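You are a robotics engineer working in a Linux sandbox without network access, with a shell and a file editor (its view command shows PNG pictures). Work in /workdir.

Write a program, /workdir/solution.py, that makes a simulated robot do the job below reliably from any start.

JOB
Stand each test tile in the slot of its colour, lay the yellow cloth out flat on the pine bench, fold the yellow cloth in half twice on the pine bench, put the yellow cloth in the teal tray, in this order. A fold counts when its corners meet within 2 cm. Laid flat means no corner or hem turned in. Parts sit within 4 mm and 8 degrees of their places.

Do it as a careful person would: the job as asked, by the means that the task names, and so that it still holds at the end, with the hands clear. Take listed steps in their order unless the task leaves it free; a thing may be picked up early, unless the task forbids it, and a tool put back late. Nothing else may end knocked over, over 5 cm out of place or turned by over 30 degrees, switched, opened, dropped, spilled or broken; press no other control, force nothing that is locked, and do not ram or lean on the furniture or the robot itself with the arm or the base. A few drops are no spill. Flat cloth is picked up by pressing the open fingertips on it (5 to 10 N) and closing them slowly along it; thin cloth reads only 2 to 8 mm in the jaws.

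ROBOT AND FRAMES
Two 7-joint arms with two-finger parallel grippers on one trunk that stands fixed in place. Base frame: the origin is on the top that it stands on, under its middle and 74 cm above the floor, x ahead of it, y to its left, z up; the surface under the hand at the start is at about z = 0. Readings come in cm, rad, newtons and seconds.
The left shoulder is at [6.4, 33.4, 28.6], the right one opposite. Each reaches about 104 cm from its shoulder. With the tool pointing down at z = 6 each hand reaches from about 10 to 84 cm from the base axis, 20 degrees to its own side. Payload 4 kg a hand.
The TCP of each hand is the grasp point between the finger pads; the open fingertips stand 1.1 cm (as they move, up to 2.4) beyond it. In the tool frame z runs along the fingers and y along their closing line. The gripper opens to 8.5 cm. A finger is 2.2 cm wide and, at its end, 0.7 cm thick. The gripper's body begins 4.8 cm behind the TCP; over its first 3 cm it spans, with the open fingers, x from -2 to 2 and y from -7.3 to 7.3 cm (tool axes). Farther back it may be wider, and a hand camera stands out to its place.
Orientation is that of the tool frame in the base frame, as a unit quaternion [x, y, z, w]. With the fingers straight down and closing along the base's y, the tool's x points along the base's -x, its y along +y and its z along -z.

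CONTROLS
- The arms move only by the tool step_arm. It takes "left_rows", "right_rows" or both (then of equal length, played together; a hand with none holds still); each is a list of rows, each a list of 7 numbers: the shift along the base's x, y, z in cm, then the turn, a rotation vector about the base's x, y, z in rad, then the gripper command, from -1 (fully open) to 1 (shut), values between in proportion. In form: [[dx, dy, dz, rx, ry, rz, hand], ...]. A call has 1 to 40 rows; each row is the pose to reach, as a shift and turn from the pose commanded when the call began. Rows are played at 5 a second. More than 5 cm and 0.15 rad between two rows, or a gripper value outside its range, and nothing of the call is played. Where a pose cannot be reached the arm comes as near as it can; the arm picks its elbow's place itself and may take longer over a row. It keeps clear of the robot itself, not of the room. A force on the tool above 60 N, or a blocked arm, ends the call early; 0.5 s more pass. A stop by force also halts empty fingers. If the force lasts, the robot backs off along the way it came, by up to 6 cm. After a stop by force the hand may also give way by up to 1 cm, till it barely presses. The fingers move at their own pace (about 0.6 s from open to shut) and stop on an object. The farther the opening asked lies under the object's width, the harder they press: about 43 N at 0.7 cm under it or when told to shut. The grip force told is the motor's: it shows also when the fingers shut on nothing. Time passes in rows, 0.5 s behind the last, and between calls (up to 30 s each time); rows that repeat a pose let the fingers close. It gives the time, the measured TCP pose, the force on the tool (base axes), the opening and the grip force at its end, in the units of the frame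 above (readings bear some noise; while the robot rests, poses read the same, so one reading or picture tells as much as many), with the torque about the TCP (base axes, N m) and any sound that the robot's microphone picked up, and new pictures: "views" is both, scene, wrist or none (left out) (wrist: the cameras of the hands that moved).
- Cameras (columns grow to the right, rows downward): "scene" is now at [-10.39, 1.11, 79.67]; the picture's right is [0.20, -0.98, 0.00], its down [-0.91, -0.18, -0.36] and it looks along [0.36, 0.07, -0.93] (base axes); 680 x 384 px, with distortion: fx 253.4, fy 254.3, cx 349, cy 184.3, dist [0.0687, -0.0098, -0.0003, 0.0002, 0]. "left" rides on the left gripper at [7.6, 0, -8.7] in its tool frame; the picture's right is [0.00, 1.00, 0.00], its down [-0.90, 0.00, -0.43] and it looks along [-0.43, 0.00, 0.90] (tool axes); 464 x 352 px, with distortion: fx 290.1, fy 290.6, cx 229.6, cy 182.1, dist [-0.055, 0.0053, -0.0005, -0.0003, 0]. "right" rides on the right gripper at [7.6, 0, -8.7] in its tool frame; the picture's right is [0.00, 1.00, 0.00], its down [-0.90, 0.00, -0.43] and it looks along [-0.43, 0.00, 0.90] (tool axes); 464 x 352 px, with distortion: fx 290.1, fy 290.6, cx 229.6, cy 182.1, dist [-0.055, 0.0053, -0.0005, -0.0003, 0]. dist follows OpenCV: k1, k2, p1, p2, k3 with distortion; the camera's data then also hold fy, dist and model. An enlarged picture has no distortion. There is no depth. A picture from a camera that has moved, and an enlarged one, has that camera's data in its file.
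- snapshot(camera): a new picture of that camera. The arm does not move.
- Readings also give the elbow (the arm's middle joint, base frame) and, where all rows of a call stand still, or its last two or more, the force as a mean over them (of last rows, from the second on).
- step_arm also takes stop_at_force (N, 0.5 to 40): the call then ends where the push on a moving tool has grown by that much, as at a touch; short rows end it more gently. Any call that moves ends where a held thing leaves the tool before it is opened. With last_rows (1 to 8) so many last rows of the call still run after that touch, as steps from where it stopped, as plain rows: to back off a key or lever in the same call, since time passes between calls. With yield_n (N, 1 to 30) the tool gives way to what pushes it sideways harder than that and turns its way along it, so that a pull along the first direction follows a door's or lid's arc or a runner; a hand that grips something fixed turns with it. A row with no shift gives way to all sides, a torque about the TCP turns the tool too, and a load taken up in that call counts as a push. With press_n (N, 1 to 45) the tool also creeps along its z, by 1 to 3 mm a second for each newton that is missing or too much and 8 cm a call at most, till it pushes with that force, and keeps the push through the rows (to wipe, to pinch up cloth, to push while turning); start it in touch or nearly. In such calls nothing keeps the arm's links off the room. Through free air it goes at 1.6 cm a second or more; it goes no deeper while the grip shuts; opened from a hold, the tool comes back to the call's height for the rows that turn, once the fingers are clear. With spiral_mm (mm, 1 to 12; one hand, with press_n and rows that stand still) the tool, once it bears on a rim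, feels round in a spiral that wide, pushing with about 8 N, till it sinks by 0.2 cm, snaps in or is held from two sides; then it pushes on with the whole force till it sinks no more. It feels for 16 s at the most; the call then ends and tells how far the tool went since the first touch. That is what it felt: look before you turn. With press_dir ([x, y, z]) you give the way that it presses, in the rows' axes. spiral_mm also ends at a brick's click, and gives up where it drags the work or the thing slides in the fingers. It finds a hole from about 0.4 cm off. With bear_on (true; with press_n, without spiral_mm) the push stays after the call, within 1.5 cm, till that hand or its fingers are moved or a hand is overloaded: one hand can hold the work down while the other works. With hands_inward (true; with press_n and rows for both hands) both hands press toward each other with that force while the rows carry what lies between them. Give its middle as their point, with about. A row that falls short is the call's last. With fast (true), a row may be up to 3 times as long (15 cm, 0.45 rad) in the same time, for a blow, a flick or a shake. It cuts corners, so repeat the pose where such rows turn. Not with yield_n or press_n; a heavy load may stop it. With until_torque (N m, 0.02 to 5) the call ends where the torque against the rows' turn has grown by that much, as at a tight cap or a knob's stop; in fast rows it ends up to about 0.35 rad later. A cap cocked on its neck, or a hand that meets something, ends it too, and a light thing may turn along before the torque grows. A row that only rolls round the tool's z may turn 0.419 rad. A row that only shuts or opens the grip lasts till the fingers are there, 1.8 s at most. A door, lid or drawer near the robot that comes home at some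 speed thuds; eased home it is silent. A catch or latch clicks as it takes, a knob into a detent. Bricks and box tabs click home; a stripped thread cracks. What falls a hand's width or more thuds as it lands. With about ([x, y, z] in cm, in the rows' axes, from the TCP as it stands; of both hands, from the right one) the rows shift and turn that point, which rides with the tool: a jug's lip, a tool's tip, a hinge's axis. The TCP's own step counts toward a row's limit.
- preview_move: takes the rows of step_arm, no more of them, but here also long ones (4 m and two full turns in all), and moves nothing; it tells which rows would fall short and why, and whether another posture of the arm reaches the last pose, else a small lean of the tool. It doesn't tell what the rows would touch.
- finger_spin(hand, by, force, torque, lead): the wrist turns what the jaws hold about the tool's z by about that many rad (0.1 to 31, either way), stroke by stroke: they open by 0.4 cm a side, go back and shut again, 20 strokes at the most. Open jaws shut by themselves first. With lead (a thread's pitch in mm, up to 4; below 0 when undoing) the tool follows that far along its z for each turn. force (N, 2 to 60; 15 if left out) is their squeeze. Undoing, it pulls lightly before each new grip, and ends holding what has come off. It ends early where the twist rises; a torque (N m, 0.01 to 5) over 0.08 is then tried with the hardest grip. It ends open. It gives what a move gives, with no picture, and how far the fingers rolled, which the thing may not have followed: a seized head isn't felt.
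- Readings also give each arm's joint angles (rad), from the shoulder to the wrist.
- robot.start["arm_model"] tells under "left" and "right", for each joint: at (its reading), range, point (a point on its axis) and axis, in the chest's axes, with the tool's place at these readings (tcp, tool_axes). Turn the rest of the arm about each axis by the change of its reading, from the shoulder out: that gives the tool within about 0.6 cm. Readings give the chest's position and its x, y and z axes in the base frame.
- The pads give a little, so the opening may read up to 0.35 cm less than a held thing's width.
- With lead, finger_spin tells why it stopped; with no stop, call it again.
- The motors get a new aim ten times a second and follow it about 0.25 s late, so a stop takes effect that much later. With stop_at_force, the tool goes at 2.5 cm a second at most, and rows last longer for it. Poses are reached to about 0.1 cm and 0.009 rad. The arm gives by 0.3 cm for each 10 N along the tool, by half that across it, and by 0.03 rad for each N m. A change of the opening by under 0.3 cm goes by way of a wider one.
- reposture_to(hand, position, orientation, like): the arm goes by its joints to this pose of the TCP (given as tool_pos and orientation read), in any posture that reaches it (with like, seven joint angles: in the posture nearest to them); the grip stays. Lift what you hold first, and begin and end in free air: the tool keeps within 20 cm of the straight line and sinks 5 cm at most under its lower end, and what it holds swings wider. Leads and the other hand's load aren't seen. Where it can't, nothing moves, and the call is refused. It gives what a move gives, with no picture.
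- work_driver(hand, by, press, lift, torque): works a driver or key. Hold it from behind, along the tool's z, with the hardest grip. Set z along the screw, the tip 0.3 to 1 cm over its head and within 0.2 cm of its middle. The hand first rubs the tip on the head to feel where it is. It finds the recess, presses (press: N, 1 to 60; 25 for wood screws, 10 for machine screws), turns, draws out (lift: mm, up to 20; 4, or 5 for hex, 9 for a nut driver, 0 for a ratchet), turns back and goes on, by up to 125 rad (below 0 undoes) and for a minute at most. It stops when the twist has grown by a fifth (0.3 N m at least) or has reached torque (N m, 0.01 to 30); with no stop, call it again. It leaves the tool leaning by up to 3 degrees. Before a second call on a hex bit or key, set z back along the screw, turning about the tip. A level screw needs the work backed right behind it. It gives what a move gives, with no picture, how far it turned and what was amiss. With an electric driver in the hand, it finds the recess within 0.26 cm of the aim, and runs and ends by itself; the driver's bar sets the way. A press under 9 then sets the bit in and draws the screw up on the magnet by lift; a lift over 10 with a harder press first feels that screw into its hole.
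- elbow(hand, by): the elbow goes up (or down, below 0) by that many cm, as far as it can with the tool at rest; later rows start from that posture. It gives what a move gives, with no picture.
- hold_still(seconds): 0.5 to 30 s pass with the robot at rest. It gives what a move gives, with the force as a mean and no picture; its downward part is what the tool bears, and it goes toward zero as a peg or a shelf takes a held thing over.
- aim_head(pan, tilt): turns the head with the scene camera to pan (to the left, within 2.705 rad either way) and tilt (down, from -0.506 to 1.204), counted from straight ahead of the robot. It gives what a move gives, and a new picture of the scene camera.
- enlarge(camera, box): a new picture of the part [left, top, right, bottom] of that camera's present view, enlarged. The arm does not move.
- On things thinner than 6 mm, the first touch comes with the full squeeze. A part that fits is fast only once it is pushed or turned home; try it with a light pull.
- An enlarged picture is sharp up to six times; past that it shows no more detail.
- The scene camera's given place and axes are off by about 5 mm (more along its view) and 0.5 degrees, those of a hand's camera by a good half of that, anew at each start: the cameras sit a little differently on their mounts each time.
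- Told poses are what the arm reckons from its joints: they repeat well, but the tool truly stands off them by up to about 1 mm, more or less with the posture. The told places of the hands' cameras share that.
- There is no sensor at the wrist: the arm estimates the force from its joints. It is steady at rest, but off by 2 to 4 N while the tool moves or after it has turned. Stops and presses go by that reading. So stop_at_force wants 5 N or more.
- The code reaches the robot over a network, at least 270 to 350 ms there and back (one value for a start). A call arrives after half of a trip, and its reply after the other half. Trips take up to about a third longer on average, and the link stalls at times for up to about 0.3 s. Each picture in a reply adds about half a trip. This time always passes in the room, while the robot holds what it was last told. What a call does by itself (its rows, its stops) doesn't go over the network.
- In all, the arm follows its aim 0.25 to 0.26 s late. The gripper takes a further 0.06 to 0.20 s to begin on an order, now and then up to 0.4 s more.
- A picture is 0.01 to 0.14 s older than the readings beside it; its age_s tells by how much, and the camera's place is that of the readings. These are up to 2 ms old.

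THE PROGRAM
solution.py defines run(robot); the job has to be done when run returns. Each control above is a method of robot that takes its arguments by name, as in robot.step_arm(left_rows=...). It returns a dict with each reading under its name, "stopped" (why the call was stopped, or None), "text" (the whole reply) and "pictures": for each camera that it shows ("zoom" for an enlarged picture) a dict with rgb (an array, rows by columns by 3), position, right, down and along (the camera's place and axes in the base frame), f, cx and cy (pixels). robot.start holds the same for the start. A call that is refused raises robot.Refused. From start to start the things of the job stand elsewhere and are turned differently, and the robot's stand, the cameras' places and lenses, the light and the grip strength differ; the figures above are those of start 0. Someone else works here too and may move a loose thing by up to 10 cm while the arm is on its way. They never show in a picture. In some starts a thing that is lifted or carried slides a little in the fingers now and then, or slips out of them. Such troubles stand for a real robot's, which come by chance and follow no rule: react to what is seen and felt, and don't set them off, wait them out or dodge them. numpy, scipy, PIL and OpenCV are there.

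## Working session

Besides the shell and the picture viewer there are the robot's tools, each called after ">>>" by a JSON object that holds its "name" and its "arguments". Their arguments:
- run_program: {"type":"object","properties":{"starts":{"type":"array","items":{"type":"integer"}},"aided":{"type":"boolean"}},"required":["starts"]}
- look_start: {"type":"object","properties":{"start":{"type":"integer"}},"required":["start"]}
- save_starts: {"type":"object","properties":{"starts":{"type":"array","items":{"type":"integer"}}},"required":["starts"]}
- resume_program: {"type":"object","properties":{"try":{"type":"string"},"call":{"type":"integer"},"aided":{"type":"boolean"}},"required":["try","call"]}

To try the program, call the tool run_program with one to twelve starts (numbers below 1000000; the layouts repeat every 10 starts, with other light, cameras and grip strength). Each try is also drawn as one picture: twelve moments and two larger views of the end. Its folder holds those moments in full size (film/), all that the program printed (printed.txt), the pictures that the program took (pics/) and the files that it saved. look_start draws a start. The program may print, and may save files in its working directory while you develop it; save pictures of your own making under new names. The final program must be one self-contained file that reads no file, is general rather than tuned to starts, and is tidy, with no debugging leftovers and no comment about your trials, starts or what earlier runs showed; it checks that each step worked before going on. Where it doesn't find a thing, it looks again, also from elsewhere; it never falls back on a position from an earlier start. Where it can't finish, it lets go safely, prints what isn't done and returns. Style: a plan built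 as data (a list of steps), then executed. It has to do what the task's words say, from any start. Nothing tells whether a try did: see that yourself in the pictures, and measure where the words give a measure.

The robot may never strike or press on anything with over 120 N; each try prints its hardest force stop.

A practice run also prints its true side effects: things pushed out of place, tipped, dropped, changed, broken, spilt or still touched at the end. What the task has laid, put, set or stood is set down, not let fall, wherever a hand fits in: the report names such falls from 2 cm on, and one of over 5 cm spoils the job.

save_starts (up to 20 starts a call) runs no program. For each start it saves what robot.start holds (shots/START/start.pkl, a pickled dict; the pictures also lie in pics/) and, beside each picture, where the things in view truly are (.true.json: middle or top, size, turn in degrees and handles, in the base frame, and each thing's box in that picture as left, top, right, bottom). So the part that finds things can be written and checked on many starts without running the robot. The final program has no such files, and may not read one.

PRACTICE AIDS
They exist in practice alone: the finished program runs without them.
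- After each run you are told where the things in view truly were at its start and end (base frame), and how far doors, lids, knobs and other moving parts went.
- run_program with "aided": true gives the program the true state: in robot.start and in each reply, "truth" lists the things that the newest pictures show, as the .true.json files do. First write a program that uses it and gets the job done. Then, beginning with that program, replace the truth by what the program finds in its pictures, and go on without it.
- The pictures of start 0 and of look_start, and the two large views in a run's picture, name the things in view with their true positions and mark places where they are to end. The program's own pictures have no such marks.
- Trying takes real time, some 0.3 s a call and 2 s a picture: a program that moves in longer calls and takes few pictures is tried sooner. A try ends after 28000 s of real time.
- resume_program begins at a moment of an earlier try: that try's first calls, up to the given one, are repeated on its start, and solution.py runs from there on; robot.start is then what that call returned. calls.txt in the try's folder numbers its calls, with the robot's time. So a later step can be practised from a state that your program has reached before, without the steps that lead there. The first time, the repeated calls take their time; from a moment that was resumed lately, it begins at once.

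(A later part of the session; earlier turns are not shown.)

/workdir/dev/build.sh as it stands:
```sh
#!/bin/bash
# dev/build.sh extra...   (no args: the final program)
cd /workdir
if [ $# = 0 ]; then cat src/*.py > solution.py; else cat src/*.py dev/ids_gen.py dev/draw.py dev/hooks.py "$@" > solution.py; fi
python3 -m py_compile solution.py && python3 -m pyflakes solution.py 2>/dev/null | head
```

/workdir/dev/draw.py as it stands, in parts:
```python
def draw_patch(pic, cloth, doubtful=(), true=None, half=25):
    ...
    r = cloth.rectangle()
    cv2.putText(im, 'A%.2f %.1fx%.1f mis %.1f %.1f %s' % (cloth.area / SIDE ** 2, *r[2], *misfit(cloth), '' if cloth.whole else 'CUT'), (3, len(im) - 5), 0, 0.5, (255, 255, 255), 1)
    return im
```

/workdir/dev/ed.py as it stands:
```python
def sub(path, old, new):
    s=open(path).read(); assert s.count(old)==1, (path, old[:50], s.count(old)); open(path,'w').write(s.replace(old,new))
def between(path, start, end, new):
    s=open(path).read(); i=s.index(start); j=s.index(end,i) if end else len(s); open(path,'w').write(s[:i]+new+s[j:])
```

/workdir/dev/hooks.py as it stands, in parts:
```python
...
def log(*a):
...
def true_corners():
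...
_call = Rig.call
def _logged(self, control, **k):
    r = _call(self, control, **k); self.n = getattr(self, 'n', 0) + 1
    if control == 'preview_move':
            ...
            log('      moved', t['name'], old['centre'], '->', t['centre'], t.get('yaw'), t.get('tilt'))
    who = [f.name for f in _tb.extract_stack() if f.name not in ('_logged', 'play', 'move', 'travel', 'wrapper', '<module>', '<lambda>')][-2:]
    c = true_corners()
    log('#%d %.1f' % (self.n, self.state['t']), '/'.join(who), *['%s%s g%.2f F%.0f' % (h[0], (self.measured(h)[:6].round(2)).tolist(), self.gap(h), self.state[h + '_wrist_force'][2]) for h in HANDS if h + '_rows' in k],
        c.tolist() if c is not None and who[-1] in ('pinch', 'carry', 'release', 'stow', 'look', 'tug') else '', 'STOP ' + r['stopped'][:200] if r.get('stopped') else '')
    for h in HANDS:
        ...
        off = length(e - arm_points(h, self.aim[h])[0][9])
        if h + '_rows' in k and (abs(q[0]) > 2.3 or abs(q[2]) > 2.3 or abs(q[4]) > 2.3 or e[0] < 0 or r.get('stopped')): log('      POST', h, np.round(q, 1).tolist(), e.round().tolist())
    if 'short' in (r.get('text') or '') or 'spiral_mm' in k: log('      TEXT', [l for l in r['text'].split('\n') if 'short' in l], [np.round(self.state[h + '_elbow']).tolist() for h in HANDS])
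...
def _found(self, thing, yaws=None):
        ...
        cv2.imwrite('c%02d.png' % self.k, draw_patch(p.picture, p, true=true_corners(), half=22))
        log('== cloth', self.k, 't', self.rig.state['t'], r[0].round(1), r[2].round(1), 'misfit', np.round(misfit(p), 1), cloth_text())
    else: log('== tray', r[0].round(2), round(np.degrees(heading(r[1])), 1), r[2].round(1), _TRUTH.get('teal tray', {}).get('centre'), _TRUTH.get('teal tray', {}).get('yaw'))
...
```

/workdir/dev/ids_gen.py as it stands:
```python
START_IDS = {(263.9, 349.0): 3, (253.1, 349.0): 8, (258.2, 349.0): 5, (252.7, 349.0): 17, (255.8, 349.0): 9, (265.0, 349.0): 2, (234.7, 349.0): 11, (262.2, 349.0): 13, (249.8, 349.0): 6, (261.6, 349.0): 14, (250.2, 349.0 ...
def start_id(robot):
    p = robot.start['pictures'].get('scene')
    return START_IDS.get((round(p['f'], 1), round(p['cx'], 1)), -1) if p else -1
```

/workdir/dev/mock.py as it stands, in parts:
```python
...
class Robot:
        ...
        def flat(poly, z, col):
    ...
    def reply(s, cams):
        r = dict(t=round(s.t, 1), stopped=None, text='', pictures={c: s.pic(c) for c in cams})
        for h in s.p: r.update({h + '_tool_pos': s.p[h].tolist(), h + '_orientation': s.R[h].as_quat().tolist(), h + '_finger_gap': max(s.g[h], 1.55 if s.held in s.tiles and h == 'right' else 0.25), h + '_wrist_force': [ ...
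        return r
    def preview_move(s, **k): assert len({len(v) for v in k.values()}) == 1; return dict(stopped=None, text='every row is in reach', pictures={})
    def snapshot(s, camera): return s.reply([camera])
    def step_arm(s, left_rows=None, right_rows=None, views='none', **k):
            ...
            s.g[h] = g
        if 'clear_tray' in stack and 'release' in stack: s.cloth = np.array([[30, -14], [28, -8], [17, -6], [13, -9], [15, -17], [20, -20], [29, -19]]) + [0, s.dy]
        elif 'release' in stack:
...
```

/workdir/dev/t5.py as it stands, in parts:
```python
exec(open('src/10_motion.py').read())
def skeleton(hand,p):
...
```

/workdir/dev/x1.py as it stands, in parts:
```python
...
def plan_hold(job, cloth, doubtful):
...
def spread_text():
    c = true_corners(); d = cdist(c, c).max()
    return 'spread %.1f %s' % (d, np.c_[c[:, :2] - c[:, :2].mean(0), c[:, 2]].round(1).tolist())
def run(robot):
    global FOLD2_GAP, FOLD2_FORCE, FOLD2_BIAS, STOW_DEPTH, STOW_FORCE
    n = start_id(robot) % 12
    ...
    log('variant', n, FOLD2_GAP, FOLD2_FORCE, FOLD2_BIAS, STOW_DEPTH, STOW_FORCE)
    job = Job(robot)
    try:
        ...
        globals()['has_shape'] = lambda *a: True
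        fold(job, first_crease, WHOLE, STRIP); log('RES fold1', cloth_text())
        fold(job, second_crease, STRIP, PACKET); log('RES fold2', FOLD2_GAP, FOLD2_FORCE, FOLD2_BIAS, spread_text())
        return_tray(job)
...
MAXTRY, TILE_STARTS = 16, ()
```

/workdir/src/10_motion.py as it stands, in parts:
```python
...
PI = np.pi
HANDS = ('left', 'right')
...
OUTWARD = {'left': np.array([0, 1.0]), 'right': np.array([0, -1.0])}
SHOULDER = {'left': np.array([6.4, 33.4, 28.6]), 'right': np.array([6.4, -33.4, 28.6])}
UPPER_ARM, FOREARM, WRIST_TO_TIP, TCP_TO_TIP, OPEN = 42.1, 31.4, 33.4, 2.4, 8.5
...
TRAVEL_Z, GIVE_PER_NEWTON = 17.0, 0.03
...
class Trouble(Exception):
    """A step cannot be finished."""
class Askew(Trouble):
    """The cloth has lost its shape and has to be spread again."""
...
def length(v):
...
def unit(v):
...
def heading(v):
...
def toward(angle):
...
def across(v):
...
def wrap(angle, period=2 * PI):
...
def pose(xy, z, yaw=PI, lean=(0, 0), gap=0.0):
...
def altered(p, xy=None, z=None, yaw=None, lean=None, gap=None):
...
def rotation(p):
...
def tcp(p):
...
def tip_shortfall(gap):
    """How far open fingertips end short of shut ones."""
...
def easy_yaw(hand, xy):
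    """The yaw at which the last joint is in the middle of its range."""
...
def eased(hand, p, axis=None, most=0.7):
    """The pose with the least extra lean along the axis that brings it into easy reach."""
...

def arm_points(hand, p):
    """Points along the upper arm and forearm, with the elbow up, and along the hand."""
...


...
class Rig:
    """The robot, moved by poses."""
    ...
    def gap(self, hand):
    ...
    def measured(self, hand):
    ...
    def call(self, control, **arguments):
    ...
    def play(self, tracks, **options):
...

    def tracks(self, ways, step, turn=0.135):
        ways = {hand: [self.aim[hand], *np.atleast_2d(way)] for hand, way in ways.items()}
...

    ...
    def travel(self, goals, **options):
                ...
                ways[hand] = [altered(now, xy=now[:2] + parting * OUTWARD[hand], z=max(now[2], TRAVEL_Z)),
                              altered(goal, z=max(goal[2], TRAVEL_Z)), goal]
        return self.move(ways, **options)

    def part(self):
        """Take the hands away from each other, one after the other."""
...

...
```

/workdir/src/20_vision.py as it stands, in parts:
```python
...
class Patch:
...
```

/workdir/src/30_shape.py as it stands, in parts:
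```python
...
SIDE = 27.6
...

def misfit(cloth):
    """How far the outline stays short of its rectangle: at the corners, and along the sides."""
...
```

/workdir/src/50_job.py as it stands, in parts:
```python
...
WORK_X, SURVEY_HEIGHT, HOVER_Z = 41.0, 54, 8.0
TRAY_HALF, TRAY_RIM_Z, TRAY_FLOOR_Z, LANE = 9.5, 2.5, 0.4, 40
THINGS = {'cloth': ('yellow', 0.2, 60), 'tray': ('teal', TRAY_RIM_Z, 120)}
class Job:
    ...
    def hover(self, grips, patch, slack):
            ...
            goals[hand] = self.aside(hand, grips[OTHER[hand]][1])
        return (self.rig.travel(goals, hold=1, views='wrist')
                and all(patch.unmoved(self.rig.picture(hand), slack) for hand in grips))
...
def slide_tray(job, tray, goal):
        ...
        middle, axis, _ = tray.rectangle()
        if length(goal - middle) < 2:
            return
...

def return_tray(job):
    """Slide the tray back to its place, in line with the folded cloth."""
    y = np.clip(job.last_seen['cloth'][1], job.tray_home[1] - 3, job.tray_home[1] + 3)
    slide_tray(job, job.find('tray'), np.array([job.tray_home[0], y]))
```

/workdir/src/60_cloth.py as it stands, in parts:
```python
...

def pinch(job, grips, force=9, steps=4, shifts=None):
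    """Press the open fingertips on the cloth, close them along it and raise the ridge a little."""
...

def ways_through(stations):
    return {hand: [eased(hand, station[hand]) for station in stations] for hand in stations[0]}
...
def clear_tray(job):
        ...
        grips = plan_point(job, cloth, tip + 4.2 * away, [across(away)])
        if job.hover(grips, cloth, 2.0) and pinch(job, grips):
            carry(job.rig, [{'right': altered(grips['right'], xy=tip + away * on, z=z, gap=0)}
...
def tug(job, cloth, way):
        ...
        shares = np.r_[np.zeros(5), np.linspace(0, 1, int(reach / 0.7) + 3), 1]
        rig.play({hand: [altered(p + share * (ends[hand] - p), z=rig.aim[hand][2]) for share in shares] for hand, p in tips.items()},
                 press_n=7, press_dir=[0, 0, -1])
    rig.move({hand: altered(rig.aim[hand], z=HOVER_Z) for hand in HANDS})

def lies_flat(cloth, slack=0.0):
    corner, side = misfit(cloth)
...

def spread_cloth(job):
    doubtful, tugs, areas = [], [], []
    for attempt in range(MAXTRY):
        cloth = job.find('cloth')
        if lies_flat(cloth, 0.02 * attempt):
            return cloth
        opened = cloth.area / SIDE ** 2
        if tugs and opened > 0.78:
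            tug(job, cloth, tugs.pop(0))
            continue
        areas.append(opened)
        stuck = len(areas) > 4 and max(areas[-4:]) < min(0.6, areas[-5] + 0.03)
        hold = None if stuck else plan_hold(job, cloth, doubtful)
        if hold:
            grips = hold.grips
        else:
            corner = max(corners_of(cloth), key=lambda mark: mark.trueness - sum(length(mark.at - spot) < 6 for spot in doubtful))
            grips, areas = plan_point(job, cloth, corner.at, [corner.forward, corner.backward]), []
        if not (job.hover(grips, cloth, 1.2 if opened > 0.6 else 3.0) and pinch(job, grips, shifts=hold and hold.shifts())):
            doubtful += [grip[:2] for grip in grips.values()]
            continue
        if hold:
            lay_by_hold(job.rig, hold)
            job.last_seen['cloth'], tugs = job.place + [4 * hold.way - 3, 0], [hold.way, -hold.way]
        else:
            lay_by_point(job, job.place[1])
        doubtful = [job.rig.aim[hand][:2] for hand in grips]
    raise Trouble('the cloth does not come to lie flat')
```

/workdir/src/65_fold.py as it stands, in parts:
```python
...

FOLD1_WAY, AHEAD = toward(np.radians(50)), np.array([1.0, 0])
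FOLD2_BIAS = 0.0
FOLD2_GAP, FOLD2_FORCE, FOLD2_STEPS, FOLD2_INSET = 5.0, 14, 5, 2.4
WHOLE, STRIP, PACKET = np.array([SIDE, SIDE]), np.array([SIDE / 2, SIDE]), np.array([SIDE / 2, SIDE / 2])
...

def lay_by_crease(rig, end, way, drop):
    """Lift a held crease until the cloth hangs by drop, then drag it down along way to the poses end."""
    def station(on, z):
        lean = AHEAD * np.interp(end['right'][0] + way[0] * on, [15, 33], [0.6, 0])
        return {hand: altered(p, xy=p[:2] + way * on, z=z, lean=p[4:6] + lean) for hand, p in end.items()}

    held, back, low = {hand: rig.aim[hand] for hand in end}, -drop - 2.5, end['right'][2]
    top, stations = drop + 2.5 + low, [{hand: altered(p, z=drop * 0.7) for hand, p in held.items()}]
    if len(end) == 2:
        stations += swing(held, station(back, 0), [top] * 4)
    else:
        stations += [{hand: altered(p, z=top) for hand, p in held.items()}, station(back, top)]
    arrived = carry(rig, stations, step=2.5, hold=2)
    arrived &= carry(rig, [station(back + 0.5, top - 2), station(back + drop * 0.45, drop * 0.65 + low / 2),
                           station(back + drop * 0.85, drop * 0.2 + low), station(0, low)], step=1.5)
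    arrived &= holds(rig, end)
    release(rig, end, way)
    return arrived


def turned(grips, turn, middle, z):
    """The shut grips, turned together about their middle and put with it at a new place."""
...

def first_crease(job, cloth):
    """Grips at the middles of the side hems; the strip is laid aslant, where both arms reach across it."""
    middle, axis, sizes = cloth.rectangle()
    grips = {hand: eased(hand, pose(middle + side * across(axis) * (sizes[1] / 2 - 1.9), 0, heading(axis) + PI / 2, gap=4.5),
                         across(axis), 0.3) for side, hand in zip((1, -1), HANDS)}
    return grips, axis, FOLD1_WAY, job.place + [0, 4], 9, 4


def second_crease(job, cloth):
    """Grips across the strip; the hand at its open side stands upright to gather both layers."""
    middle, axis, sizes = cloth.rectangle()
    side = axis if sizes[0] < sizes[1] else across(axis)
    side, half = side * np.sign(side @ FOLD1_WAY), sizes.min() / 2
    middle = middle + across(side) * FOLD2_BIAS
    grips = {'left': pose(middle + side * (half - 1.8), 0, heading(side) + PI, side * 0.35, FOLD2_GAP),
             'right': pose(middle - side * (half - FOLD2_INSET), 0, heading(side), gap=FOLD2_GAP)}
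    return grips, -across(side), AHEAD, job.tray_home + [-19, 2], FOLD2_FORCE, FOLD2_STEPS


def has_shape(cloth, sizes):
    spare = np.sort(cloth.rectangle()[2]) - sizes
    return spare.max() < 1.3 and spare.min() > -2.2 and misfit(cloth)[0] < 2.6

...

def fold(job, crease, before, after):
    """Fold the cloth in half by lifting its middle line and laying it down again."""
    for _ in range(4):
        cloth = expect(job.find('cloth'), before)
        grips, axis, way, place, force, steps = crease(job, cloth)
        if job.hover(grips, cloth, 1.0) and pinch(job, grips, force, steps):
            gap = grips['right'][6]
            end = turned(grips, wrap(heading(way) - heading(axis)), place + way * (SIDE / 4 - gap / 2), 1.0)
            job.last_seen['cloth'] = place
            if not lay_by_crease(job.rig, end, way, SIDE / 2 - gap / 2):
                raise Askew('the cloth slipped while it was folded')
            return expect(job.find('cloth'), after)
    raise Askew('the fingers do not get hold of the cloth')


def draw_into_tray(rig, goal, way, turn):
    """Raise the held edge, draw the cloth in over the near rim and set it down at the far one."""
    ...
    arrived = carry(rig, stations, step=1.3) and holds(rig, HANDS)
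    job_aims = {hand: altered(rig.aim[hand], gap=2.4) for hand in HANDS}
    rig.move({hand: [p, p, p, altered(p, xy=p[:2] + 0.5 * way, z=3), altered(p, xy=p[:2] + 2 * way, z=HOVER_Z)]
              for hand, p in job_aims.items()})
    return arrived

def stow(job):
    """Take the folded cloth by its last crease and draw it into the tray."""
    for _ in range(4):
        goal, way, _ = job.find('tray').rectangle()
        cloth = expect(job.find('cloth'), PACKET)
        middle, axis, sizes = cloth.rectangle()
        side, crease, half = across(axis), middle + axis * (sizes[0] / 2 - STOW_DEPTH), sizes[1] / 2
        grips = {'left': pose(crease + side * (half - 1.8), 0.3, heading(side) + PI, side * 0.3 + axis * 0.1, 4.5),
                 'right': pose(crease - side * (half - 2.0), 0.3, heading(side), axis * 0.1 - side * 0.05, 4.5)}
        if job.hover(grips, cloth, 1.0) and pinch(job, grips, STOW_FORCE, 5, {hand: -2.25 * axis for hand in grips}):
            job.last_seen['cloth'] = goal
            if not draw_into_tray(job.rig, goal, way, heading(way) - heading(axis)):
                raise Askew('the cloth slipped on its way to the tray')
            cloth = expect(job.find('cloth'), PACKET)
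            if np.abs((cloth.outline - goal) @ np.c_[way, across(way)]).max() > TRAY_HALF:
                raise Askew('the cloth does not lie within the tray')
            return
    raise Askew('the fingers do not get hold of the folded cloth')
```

View /workdir/tmp/m.png

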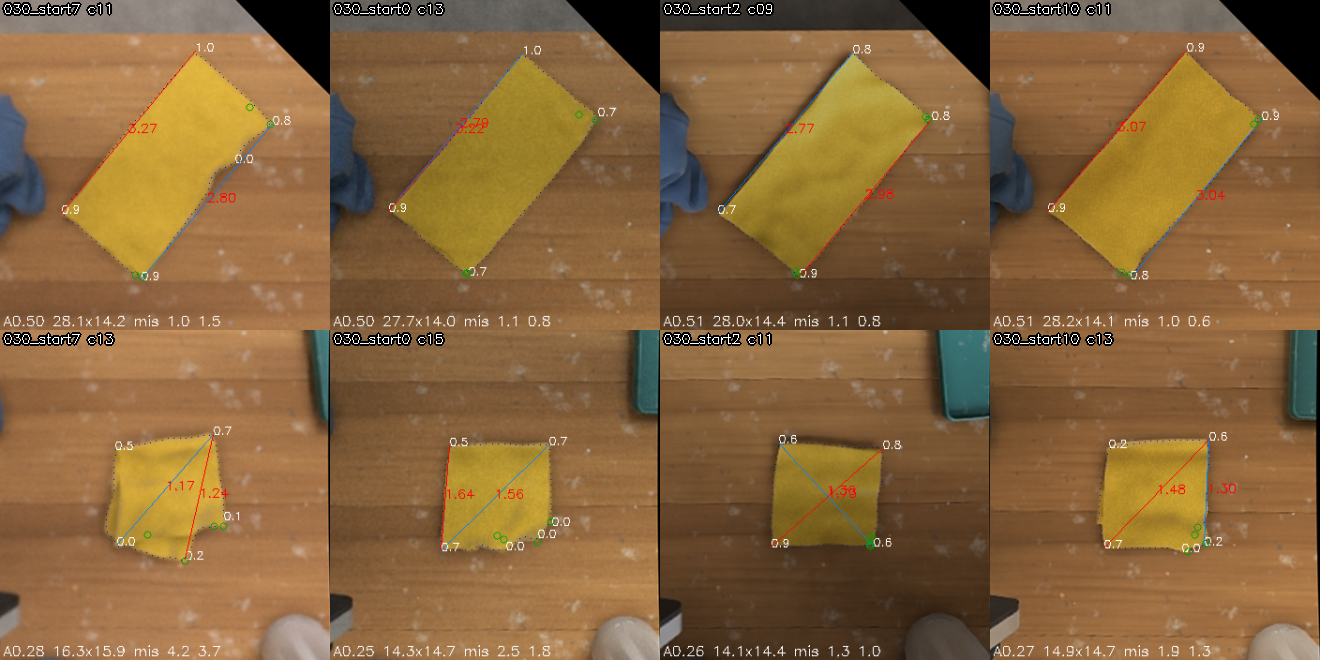

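```bash
cd /workdir
cat > tmp/e.py <<'E'
exec(open('dev/ed.py').read())
M='src/10_motion.py'
sub(M,'''def arm_points(hand, p):''','''def upright_posture(hand, p):
    """Rough joint angles for a pose, with the elbow above the line from shoulder to wrist."""
    wrist, mirror = p[:3] - rotation(p).apply([0, 0, WRIST_TO_TIP]) - SHOULDER[hand], -OUTWARD[hand][1]
    return [mirror * heading(wrist), 0.3, 0, 1.6, 0, 1.3, mirror * (p[3] - easy_yaw(hand, p))]


def arm_points(hand, p):''')
sub(M,'''    def tracks(self, ways''','''    def press(self, tracks, force, **options):
        """Play the poses while the fingertips bear down, allowing for what the hands read in free air."""
        idle = max(self.state[hand + '_wrist_force'][2] for hand in tracks)
        return self.play(tracks, press_n=force + float(np.clip(idle, -2, 7)), **options)

    def tracks(self, ways''')
sub(M,'''    def part(self):''','''    def unwind(self, hand, p):
        """Go to a pose in free air by the joints, if the upper arm leans back or has swung aside."""
        joints, like = self.state[hand + '_joint angles'], upright_posture(hand, p)
        if joints[1] < 0.15 or abs(joints[0] - like[0]) > 0.6:
            try:
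                self.call('reposture_to', hand=hand, position=tcp(p).tolist(),
                          orientation=rotation(p).as_quat().tolist(), like=like)
            except self.robot.Refused:
                return
            self.aim[hand] = altered(p, gap=self.aim[hand][6])
            self.aim[hand] = self.measured(hand)

    def part(self):''')
J='src/50_job.py'
sub(J,'''        return (self.rig.travel(goals, hold=1''','''        self.rig.unwind('right', eased('right', altered(goals['right'], z=TRAVEL_Z + 5)))
        return (self.rig.travel(goals, hold=1''')
between(J,'def return_tray(job):',None,'''def return_tray(job):
    """Slide the tray back to its place, in line with the folded cloth and a finger's room beyond it."""
    packet = job.find('cloth')
    goal = np.array([packet.outline[:, 0].max() + FINGER_ROOM + 1 + TRAY_HALF, packet.middle[1]])
    slide_tray(job, job.find('tray'), np.clip(goal, job.tray_home - [1, 2.5], job.tray_home + [3.3, 2.5]))


''')
sub(J,'TRAY_HALF, TRAY_RIM_Z, TRAY_FLOOR_Z, LANE = 9.5, 2.5, 0.4, 40','TRAY_HALF, TRAY_RIM_Z, LANE, FINGER_ROOM = 9.5, 2.5, 40, 4.0')
sub(J,'if length(goal - middle) < 2:','if length(goal - middle) < 1:')
S='src/30_shape.py'
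between(S,'def misfit(cloth):',None,'''class Quadrangle:
    """The outline as four straight edges: where they meet, and how far the cloth falls short of that."""

    def __init__(self, cloth):
        outline, angle = cloth.outline, heading(cloth.rectangle()[1])
        ends = np.array([(outline @ toward(angle + PI / 4 + k * PI / 2)).argmax() for k in range(4)])
        runs = np.maximum((np.roll(ends, -1) - ends) % len(outline), 10) * cloth.CELL
        edges = [line_through(stretch(cloth, end, 0.12 * run, 0.88 * run)) for end, run in zip(ends, runs)]
        self.tips = outline[ends]
        self.corners = np.array([a + u * np.linalg.lstsq(np.c_[u, -v], b - a, rcond=None)[0][0]
                                 for (a, u, _), (b, v, _) in zip(edges[-1:] + edges[:-1], edges)])
        self.sides = np.linalg.norm(self.tips - np.roll(self.tips, 1, 0), axis=1)
        self.diagonals = np.linalg.norm(self.tips[:2] - self.tips[2:], axis=1)
        self.bluntness = cdist(self.corners, outline).min(1).max()
        self.waviness = max(edge[2] for edge in edges)

    def halfway(self, way):
        """The middle of the edge that faces this way."""
        middles = (self.corners + np.roll(self.corners, 1, 0)) / 2
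        return middles[(middles @ way).argmax()]


def lies_flat(cloth, slack=0.0):
    shape = Quadrangle(cloth)
    return (cloth.area > 0.95 * SIDE ** 2 and shape.bluntness < 0.95 + slack and shape.waviness < 0.33
            and shape.sides.min() > 25.6 - slack and shape.diagonals.mean() > 37.2 - slack)


''')
C='src/60_cloth.py'
between(C,'def pinch(','def ways_through','''def pinch(job, grips, force=8, steps=6, shifts=None):
    """Press the open fingertips on the cloth, close them along it and raise the ridge a little."""
    rig, shifts = job.rig, shifts or {hand: np.zeros(2) for hand in grips}
    low = {hand: altered(p, z=p[2] + 0.6 - tip_shortfall(p[6]) + length(p[4:6])) for hand, p in grips.items()}
    if rig.move(low, step=2.5):
        shares = np.r_[np.ones(5), np.linspace(1, 0, steps + 1)]
        rig.press({hand: [altered(p, xy=p[:2] + shifts[hand] * (1 - share), gap=p[6] * share) for share in shares]
                   for hand, p in low.items()}, force)
        rig.move({hand: [altered(rig.aim[hand], z=rig.aim[hand][2] + rise, gap=0) for rise in (0.05, 0.1, 0.15, 0.8, 2.2)]
                  for hand in grips})
    return holds(rig, grips) and all(rig.aim[hand][6] == 0 for hand in grips)


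def unpinch(job, grips):
    """Undo a pinch: press the fingertips on the cloth again and open them along it."""
    rig = job.rig
    if rig.move({hand: altered(rig.aim[hand], z=0.6 + length(rig.aim[hand][4:6])) for hand in grips}, step=1.5, despite_loss=True):
        rig.press({hand: [altered(rig.aim[hand], gap=(p[6] + 1.5) * share) for share in np.r_[np.zeros(4), np.linspace(0, 1, 8)]]
                   for hand, p in grips.items()}, 10)
    job.let_go(grips)


def take(job, patch, grips, slack, *pinching, least_gap=0.1):
    """Hover over the grips and, if the cloth still lies there, pinch it; tell whether the hands hold it."""
    if not job.hover(grips, patch, slack):
        return False
    if pinch(job, grips, *pinching) and job.rig.gap('right') > least_gap:
        return True
    unpinch(job, grips)
    return False


''')
sub(C,"if job.hover(grips, cloth, 2.0) and pinch(job, grips):","if take(job, cloth, grips, 2.0):")
sub(C,'''        rig.play({hand: [altered(p + share * (ends[hand] - p), z=rig.aim[hand][2]) for share in shares] for hand, p in tips.items()},
                 press_n=7, press_dir=[0, 0, -1])''','''        rig.press({hand: [altered(p + share * (ends[hand] - p), z=rig.aim[hand][2]) for share in shares]
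                   for hand, p in tips.items()}, 7, press_dir=[0, 0, -1])''')
between(C,'def lies_flat(',None,'''def spread_cloth(job):
    """Lay the cloth out by the best hold that shows and tug it smooth, until it lies flat."""
    doubtful, areas, tugs, way = [], [], 2, 1
    for attempt in range(MAXTRY):
        cloth = job.find('cloth')
        if lies_flat(cloth, 0.01 * attempt):
            return
        opened = cloth.area / SIDE ** 2
        if tugs < 4 and opened > (0.74 if tugs < 2 else 0.88):
            tug(job, cloth, way)
            tugs, way = tugs + 1, -way
            continue
        areas.append(opened)
        stuck = len(areas) > 4 and max(areas[-4:]) < min(0.6, areas[-5] + 0.03)
        hold = None if stuck else plan_hold(job, cloth, doubtful)
        if hold:
            grips = hold.grips
        else:
            corner = max(corners_of(cloth), key=lambda mark: mark.trueness - sum(length(mark.at - spot) < 6 for spot in doubtful))
            grips, areas = plan_point(job, cloth, corner.at, [corner.forward, corner.backward]), []
        if not take(job, cloth, grips, 1.5 if opened > 0.6 else 3.0, 8, 6, hold and hold.shifts()):
            doubtful += [grip[:2] for grip in grips.values()]
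            continue
        if hold:
            lay_by_hold(job.rig, hold)
            job.last_seen['cloth'], tugs, way = job.place + [4 * hold.way - 3, 0], 0, hold.way
        else:
            lay_by_point(job, job.place[1])
        doubtful = [job.rig.aim[hand][:2] for hand in grips]
    raise Trouble('the cloth does not come to lie flat')


''')
F='src/65_fold.py'
between(F,'FOLD1_WAY, AHEAD','WHOLE, STRIP','''FOLD1_WAY, AHEAD = toward(np.radians(50)), np.array([1.0, 0])
PACKET_X, RUNWAY, FOUR_PLY_GAP = 27.0, 18.0, 0.265
''')
between(F,'def lay_by_crease','def turned','''def lay_by_crease(rig, end, way, drop):
    """Lift a held crease until the cloth hangs by drop, then drag it down along way to the poses end.

    The hems meet the bench at a shallow slope, so that both of them trail."""
    def station(back, z):
        lean = AHEAD * np.interp(end['right'][0] - way[0] * back, [15, 33], [0.6, 0])
        return {hand: altered(p, xy=p[:2] - way * back, z=z, lean=p[4:6] + lean) for hand, p in end.items()}

    held = {hand: rig.aim[hand] for hand in HANDS}
    lifting = [{hand: altered(p, z=drop * 0.7) for hand, p in held.items()}, *swing(held, station(RUNWAY, 0), [drop + 3.5] * 4)]
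    laying = [station(RUNWAY - on, z) for on, z in ((0, drop + 0.9), (3, drop + 0.1), (7, drop - 1.5), (9.5, drop - 3.5),
                                                    (RUNWAY - 1.5, 2), (RUNWAY, 1))]
    arrived = carry(rig, lifting, step=2.5) and carry(rig, laying, step=1.3) and holds(rig, HANDS)
    release(rig, HANDS, way)
    return arrived


''')
between(F,'def first_crease','def has_shape','''def first_crease(job, cloth):
    """Grips at the middles of the side hems; the strip is laid aslant, where both arms reach across it."""
    shape, side = Quadrangle(cloth), across(cloth.rectangle()[1])
    ends = {'left': shape.halfway(side), 'right': shape.halfway(-side)}
    side = unit(ends['left'] - ends['right'])
    grips = {hand: eased(hand, pose(ends[hand] - sign * side * 1.9, 0, heading(side), gap=4.5), side, 0.3)
             for sign, hand in zip((1, -1), HANDS)}
    return grips, -across(side), FOLD1_WAY, job.place + [0, 4], 0.1


def second_crease(job, cloth):
    """Grips across the strip; the hand at its open side stands upright to gather both layers."""
    middle, axis, sizes = cloth.rectangle()
    side = axis if sizes[0] < sizes[1] else across(axis)
    side, half = side * np.sign(side @ FOLD1_WAY), sizes.min() / 2
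    grips = {'left': pose(middle + side * (half - 1.8), 0, heading(side) + PI, side * 0.35, 5.0),
             'right': pose(middle - side * (half - FOLD2_INSET), 0, heading(side), gap=5.0)}
    return grips, -across(side), AHEAD, np.array([max(PACKET_X, job.tray_home[0] - 20), job.tray_home[1] + 1]), FOUR_PLY_GAP


''')
sub(F,"and misfit(cloth)[0] < 2.6","and Quadrangle(cloth).bluntness < 2")
between(F,'def fold(','def draw_into_tray','''def fold(job, crease, before, after):
    """Fold the cloth in half by lifting its middle line and laying it down again."""
    for attempt in range(5):
        cloth = expect(job.find('cloth'), before)
        grips, axis, way, place, least_gap = crease(job, cloth)
        if take(job, cloth, grips, 1.0 + 0.3 * attempt, FOLD_FORCE, FOLD_STEPS, least_gap=least_gap):
            ridge = grips['right'][6] / 2
            end = turned(grips, wrap(heading(way) - heading(axis)), place + way * (SIDE / 4 - ridge), 1.0)
            job.last_seen['cloth'] = place
            if not lay_by_crease(job.rig, end, way, SIDE / 2 - ridge):
                raise Askew('the cloth slipped while it was folded')
            return expect(job.find('cloth'), after)
    raise Askew('the fingers do not get hold of the cloth')


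''')
sub(F,'job_aims = {','opened = {'); sub(F,'in job_aims.items()','in opened.items()')
between(F,'def stow(',None,'''def stow(job):
    """Take the folded cloth by its last crease and draw it into the tray."""
    for attempt in range(4):
        goal, way, _ = job.find('tray').rectangle()
        cloth = expect(job.find('cloth'), PACKET)
        if ((goal - cloth.outline) @ way).min() < TRAY_HALF + FINGER_ROOM - 0.7:
            raise Askew('there is no room for a finger between the cloth and the tray')
        middle, axis, sizes = cloth.rectangle()
        side, crease, half = across(axis), middle + axis * (sizes[0] / 2 - STOW_DEPTH), sizes[1] / 2
        grips = {'left': pose(crease + side * (half - 1.8), 0.3, heading(side) + PI, side * 0.3 + axis * 0.1, 4.5),
                 'right': pose(crease - side * (half - 2.0), 0.3, heading(side), axis * 0.1 - side * 0.05, 4.5)}
        if not job.hover(grips, cloth, 1.6 + 0.4 * attempt):
            continue
        if not pinch(job, grips, STOW_FORCE, 6, {hand: -2.25 * axis for hand in grips}):
            job.let_go(HANDS)
            continue
        job.last_seen['cloth'] = goal
        if not draw_into_tray(job.rig, goal, way, heading(way) - heading(axis)):
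            raise Askew('the cloth slipped on its way to the tray')
        cloth = expect(job.find('cloth'), PACKET)
        goal, way, _ = Patch(cloth.picture, 'teal', goal, TRAY_RIM_Z).rectangle()
        if np.abs((cloth.outline - goal) @ np.c_[way, across(way)]).max() > TRAY_HALF:
            raise Askew('the cloth does not lie within the tray')
        return
    raise Askew('the fingers do not get hold of the folded cloth')


''')
sub('dev/draw.py',"*misfit(cloth)","Quadrangle(cloth).bluntness, Quadrangle(cloth).waviness")
H='dev/hooks.py'
sub(H,"np.round(misfit(p), 1)","np.round([Quadrangle(p).bluntness, Quadrangle(p).waviness], 2)")
sub(H,"if h + '_rows' in k and (abs","if control == 'reposture_to' and h == k['hand']: log('      REPO', np.round(q, 1).tolist(), e.round().tolist(), np.round(k['like'], 1).tolist(), self.measured(h).round(1).tolist())\n        if h + '_rows' in k and (abs")
sub(H,"    r = _call(self, control, **k); self.n","    try: r = _call(self, control, **k)\n    except self.robot.Refused as e: log('REFUSED', control, str(e)[:200]); raise\n    self.n")
sub(H,"('_logged', 'play',","('_logged', 'press', 'play',")
sub(H,"('pinch', 'carry', 'release', 'stow', 'look', 'tug')","('pinch', 'unpinch', 'carry', 'release', 'stow', 'look', 'tug', 'draw_into_tray')")
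X='dev/x1.py'
between(X,"    global FOLD2_GAP","    job = Job(robot)",'''    global FOLD2_INSET, FOLD_FORCE, FOLD_STEPS, STOW_DEPTH, STOW_FORCE
    n = start_id(robot) % 12
    FOLD2_INSET, FOLD_FORCE, FOLD_STEPS = [(2.4, 9, 10), (2.4, 13, 10), (3.0, 9, 10)][n % 3]
    STOW_DEPTH, STOW_FORCE = [(0.9, 8), (1.6, 8)][n // 3 % 2]
    log('variant', n, FOLD2_INSET, FOLD_FORCE, FOLD_STEPS, STOW_DEPTH, STOW_FORCE)
''')
sub(X,"FOLD2_GAP, FOLD2_FORCE, FOLD2_BIAS, spread","FOLD2_INSET, FOLD_FORCE, spread")
E
python3 tmp/e.py && dev/build.sh dev/x1.py && sed -i "s/    def snapshot(s, camera)/    def reposture_to(s, hand, position, orientation, like): s.p[hand] = np.array(position); s.R[hand] = R.from_quat(orientation); return s.reply([])\n    def snapshot(s, camera)/" dev/mock.py && python3 dev/mock.py 1 2>&1 | tail -8; grep -E "RES|Error|File" tmp/mock/log.txt | head; cat dev/ids.py | head -20
```

```text
done 163.10000000000002 [ 46.8 -32.5]
  File "solution.py", line 1496, in run
  File "solution.py", line 1180, in clear_tray
RES cloth: Trouble('the cloth does not come clear of the tray')
import pickle, glob
d = {}
for f in glob.glob('/workdir/shots/*/start.pkl'):
    s = pickle.load(open(f, 'rb')); d[(round(s['pictures']['scene']['f'], 1), round(s['pictures']['scene']['cx'], 1))] = int(f.split('/')[-2])
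print('START_IDS =', d)
print("def start_id(robot):\n    p = robot.start['pictures'].get('scene')\n    return START_IDS.get((round(p['f'], 1), round(p['cx'], 1)), -1) if p else -1")
```

```bash
cd /workdir; python3 - <<'E'
exec(open('dev/ed.py').read())
sub('dev/mock.py',"        if 'clear_tray' in stack and 'release' in stack:","        if ('set_down' in stack or 'draw_into_tray' in stack) and s.g['right'] > 2: stack.append('release')\n        if 'clear_tray' in stack and 'release' in stack:")
sub('dev/mock.py',"max(s.g[h], 1.55 if s.held in s.tiles and h == 'right' else 0.25)","max(s.g[h], 1.55 if s.held in s.tiles and h == 'right' else 0.3), h + '_joint angles': [0, -.2, 0, 0, 0, 0, 0]")
sub('src/60_cloth.py','''    if rig.move(low, step=2.5):
        shares = np.r_[np.ones(5), np.linspace(1, 0, steps + 1)]
        rig.press({hand: [altered(p, xy=p[:2] + shifts[hand] * (1 - share), gap=p[6] * share) for share in shares]
                   for hand, p in low.items()}, force)
        rig.move({hand: [altered(rig.aim[hand], z=rig.aim[hand][2] + rise, gap=0) for rise in (0.05, 0.1, 0.15, 0.8, 2.2)]
                  for hand in grips})
    return holds(rig, grips) and all(rig.aim[hand][6] == 0 for hand in grips)
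''','''    if not rig.move(low, step=2.5):
        return False
    shares = np.r_[np.ones(5), np.linspace(1, 0, steps + 1)]
    rig.press({hand: [altered(p, xy=p[:2] + shifts[hand] * (1 - share), gap=p[6] * share) for share in shares]
               for hand, p in low.items()}, force)
    rig.move({hand: [altered(rig.aim[hand], z=rig.aim[hand][2] + rise, gap=0) for rise in (0.05, 0.1, 0.15, 0.8, 2.2)]
              for hand in grips})
    return holds(rig, grips)
''')
E
dev/build.sh dev/x1.py; for n in 0 1; do python3 dev/mock.py $n 2>&1 | tail -8; grep -E "RES|Error|File" tmp/mock/log.txt | head; done
```

```text
REACH right 25.3 [ 22. -24.   3.] ['_logged', 'play', 'move', 'set_down']
done 268.9000000000001 [ 46.8        -43.49999932]
RES flat 10 209.9 
RES fold1 
  File "solution.py", line 1504, in run
    fold(job, second_crease, STRIP, PACKET); log('RES fold2', FOLD2_INSET, FOLD_FORCE, spread_text())
  File "solution.py", line 1482, in spread_text
    raise ValueError('XA must be a 2-dimensional array.')
ValueError: XA must be a 2-dimensional array.
RES cloth: ValueError('XA must be a 2-dimensional array.')
REACH left 72.6 [ 52. -23.  19.] ['_logged', 'play', 'move', 'travel']
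REACH left 72.4 [ 30. -40.  19.] ['_logged', 'play', 'move', 'travel']
done 273.1000000000001 [ 46.8       -58.0258815]
RES flat 10 216.6 
RES fold1 
  File "solution.py", line 1504, in run
    fold(job, second_crease, STRIP, PACKET); log('RES fold2', FOLD2_INSET, FOLD_FORCE, spread_text())
  File "solution.py", line 1482, in spread_text
    raise ValueError('XA must be a 2-dimensional array.')
ValueError: XA must be a 2-dimensional array.
RES cloth: ValueError('XA must be a 2-dimensional array.')
```

```bash
cd /workdir; python3 - <<'E'
exec(open('dev/ed.py').read())
sub('dev/x1.py',"    c = true_corners(); d =","    if true_corners() is None: return ''\n    c = true_corners(); d =")
E
dev/build.sh dev/x1.py; for n in 0 1; do python3 dev/mock.py $n 2>&1 | tail -8; grep -E "RES|Error|File" tmp/mock/log.txt | head; done
```

```text
REACH right 25.3 [ 22. -24.   3.] ['_logged', 'play', 'move', 'set_down']
done 312.90000000000015 [ 47.39972067 -14.90000085]
RES flat 10 209.9 
RES fold1 
RES fold2 2.4 9 
RES stow 0.9 8 
REACH left 72.6 [ 52. -23.  19.] ['_logged', 'play', 'move', 'travel']
REACH left 72.4 [ 30. -40.  19.] ['_logged', 'play', 'move', 'travel']
REACH left 72.6 [ 56. -24.  19.] ['_logged', 'play', 'move', 'travel']
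done 318.10000000000014 [ 47.39971825 -29.90000794]
RES flat 10 216.6 
RES fold1 
RES fold2 2.4 13 
RES stow 0.9 8 
```

```bash
cd /workdir; python3 - <<'E'
exec(open('dev/ed.py').read())
sub('src/10_motion.py',"                              altered(goal, z=max(goal[2], TRAVEL_Z)), goal]","                              eased(hand, altered(goal, z=TRAVEL_Z)) if goal[2] < TRAVEL_Z else goal, goal]")
E
dev/build.sh dev/x1.py; python3 dev/mock.py 1 2>&1 | tail -8
```

```text
REACH left 72.6 [ 56. -24.  19.] ['_logged', 'play', 'move', 'travel']
done 318.10000000000014 [ 47.39971825 -29.90000794]
```

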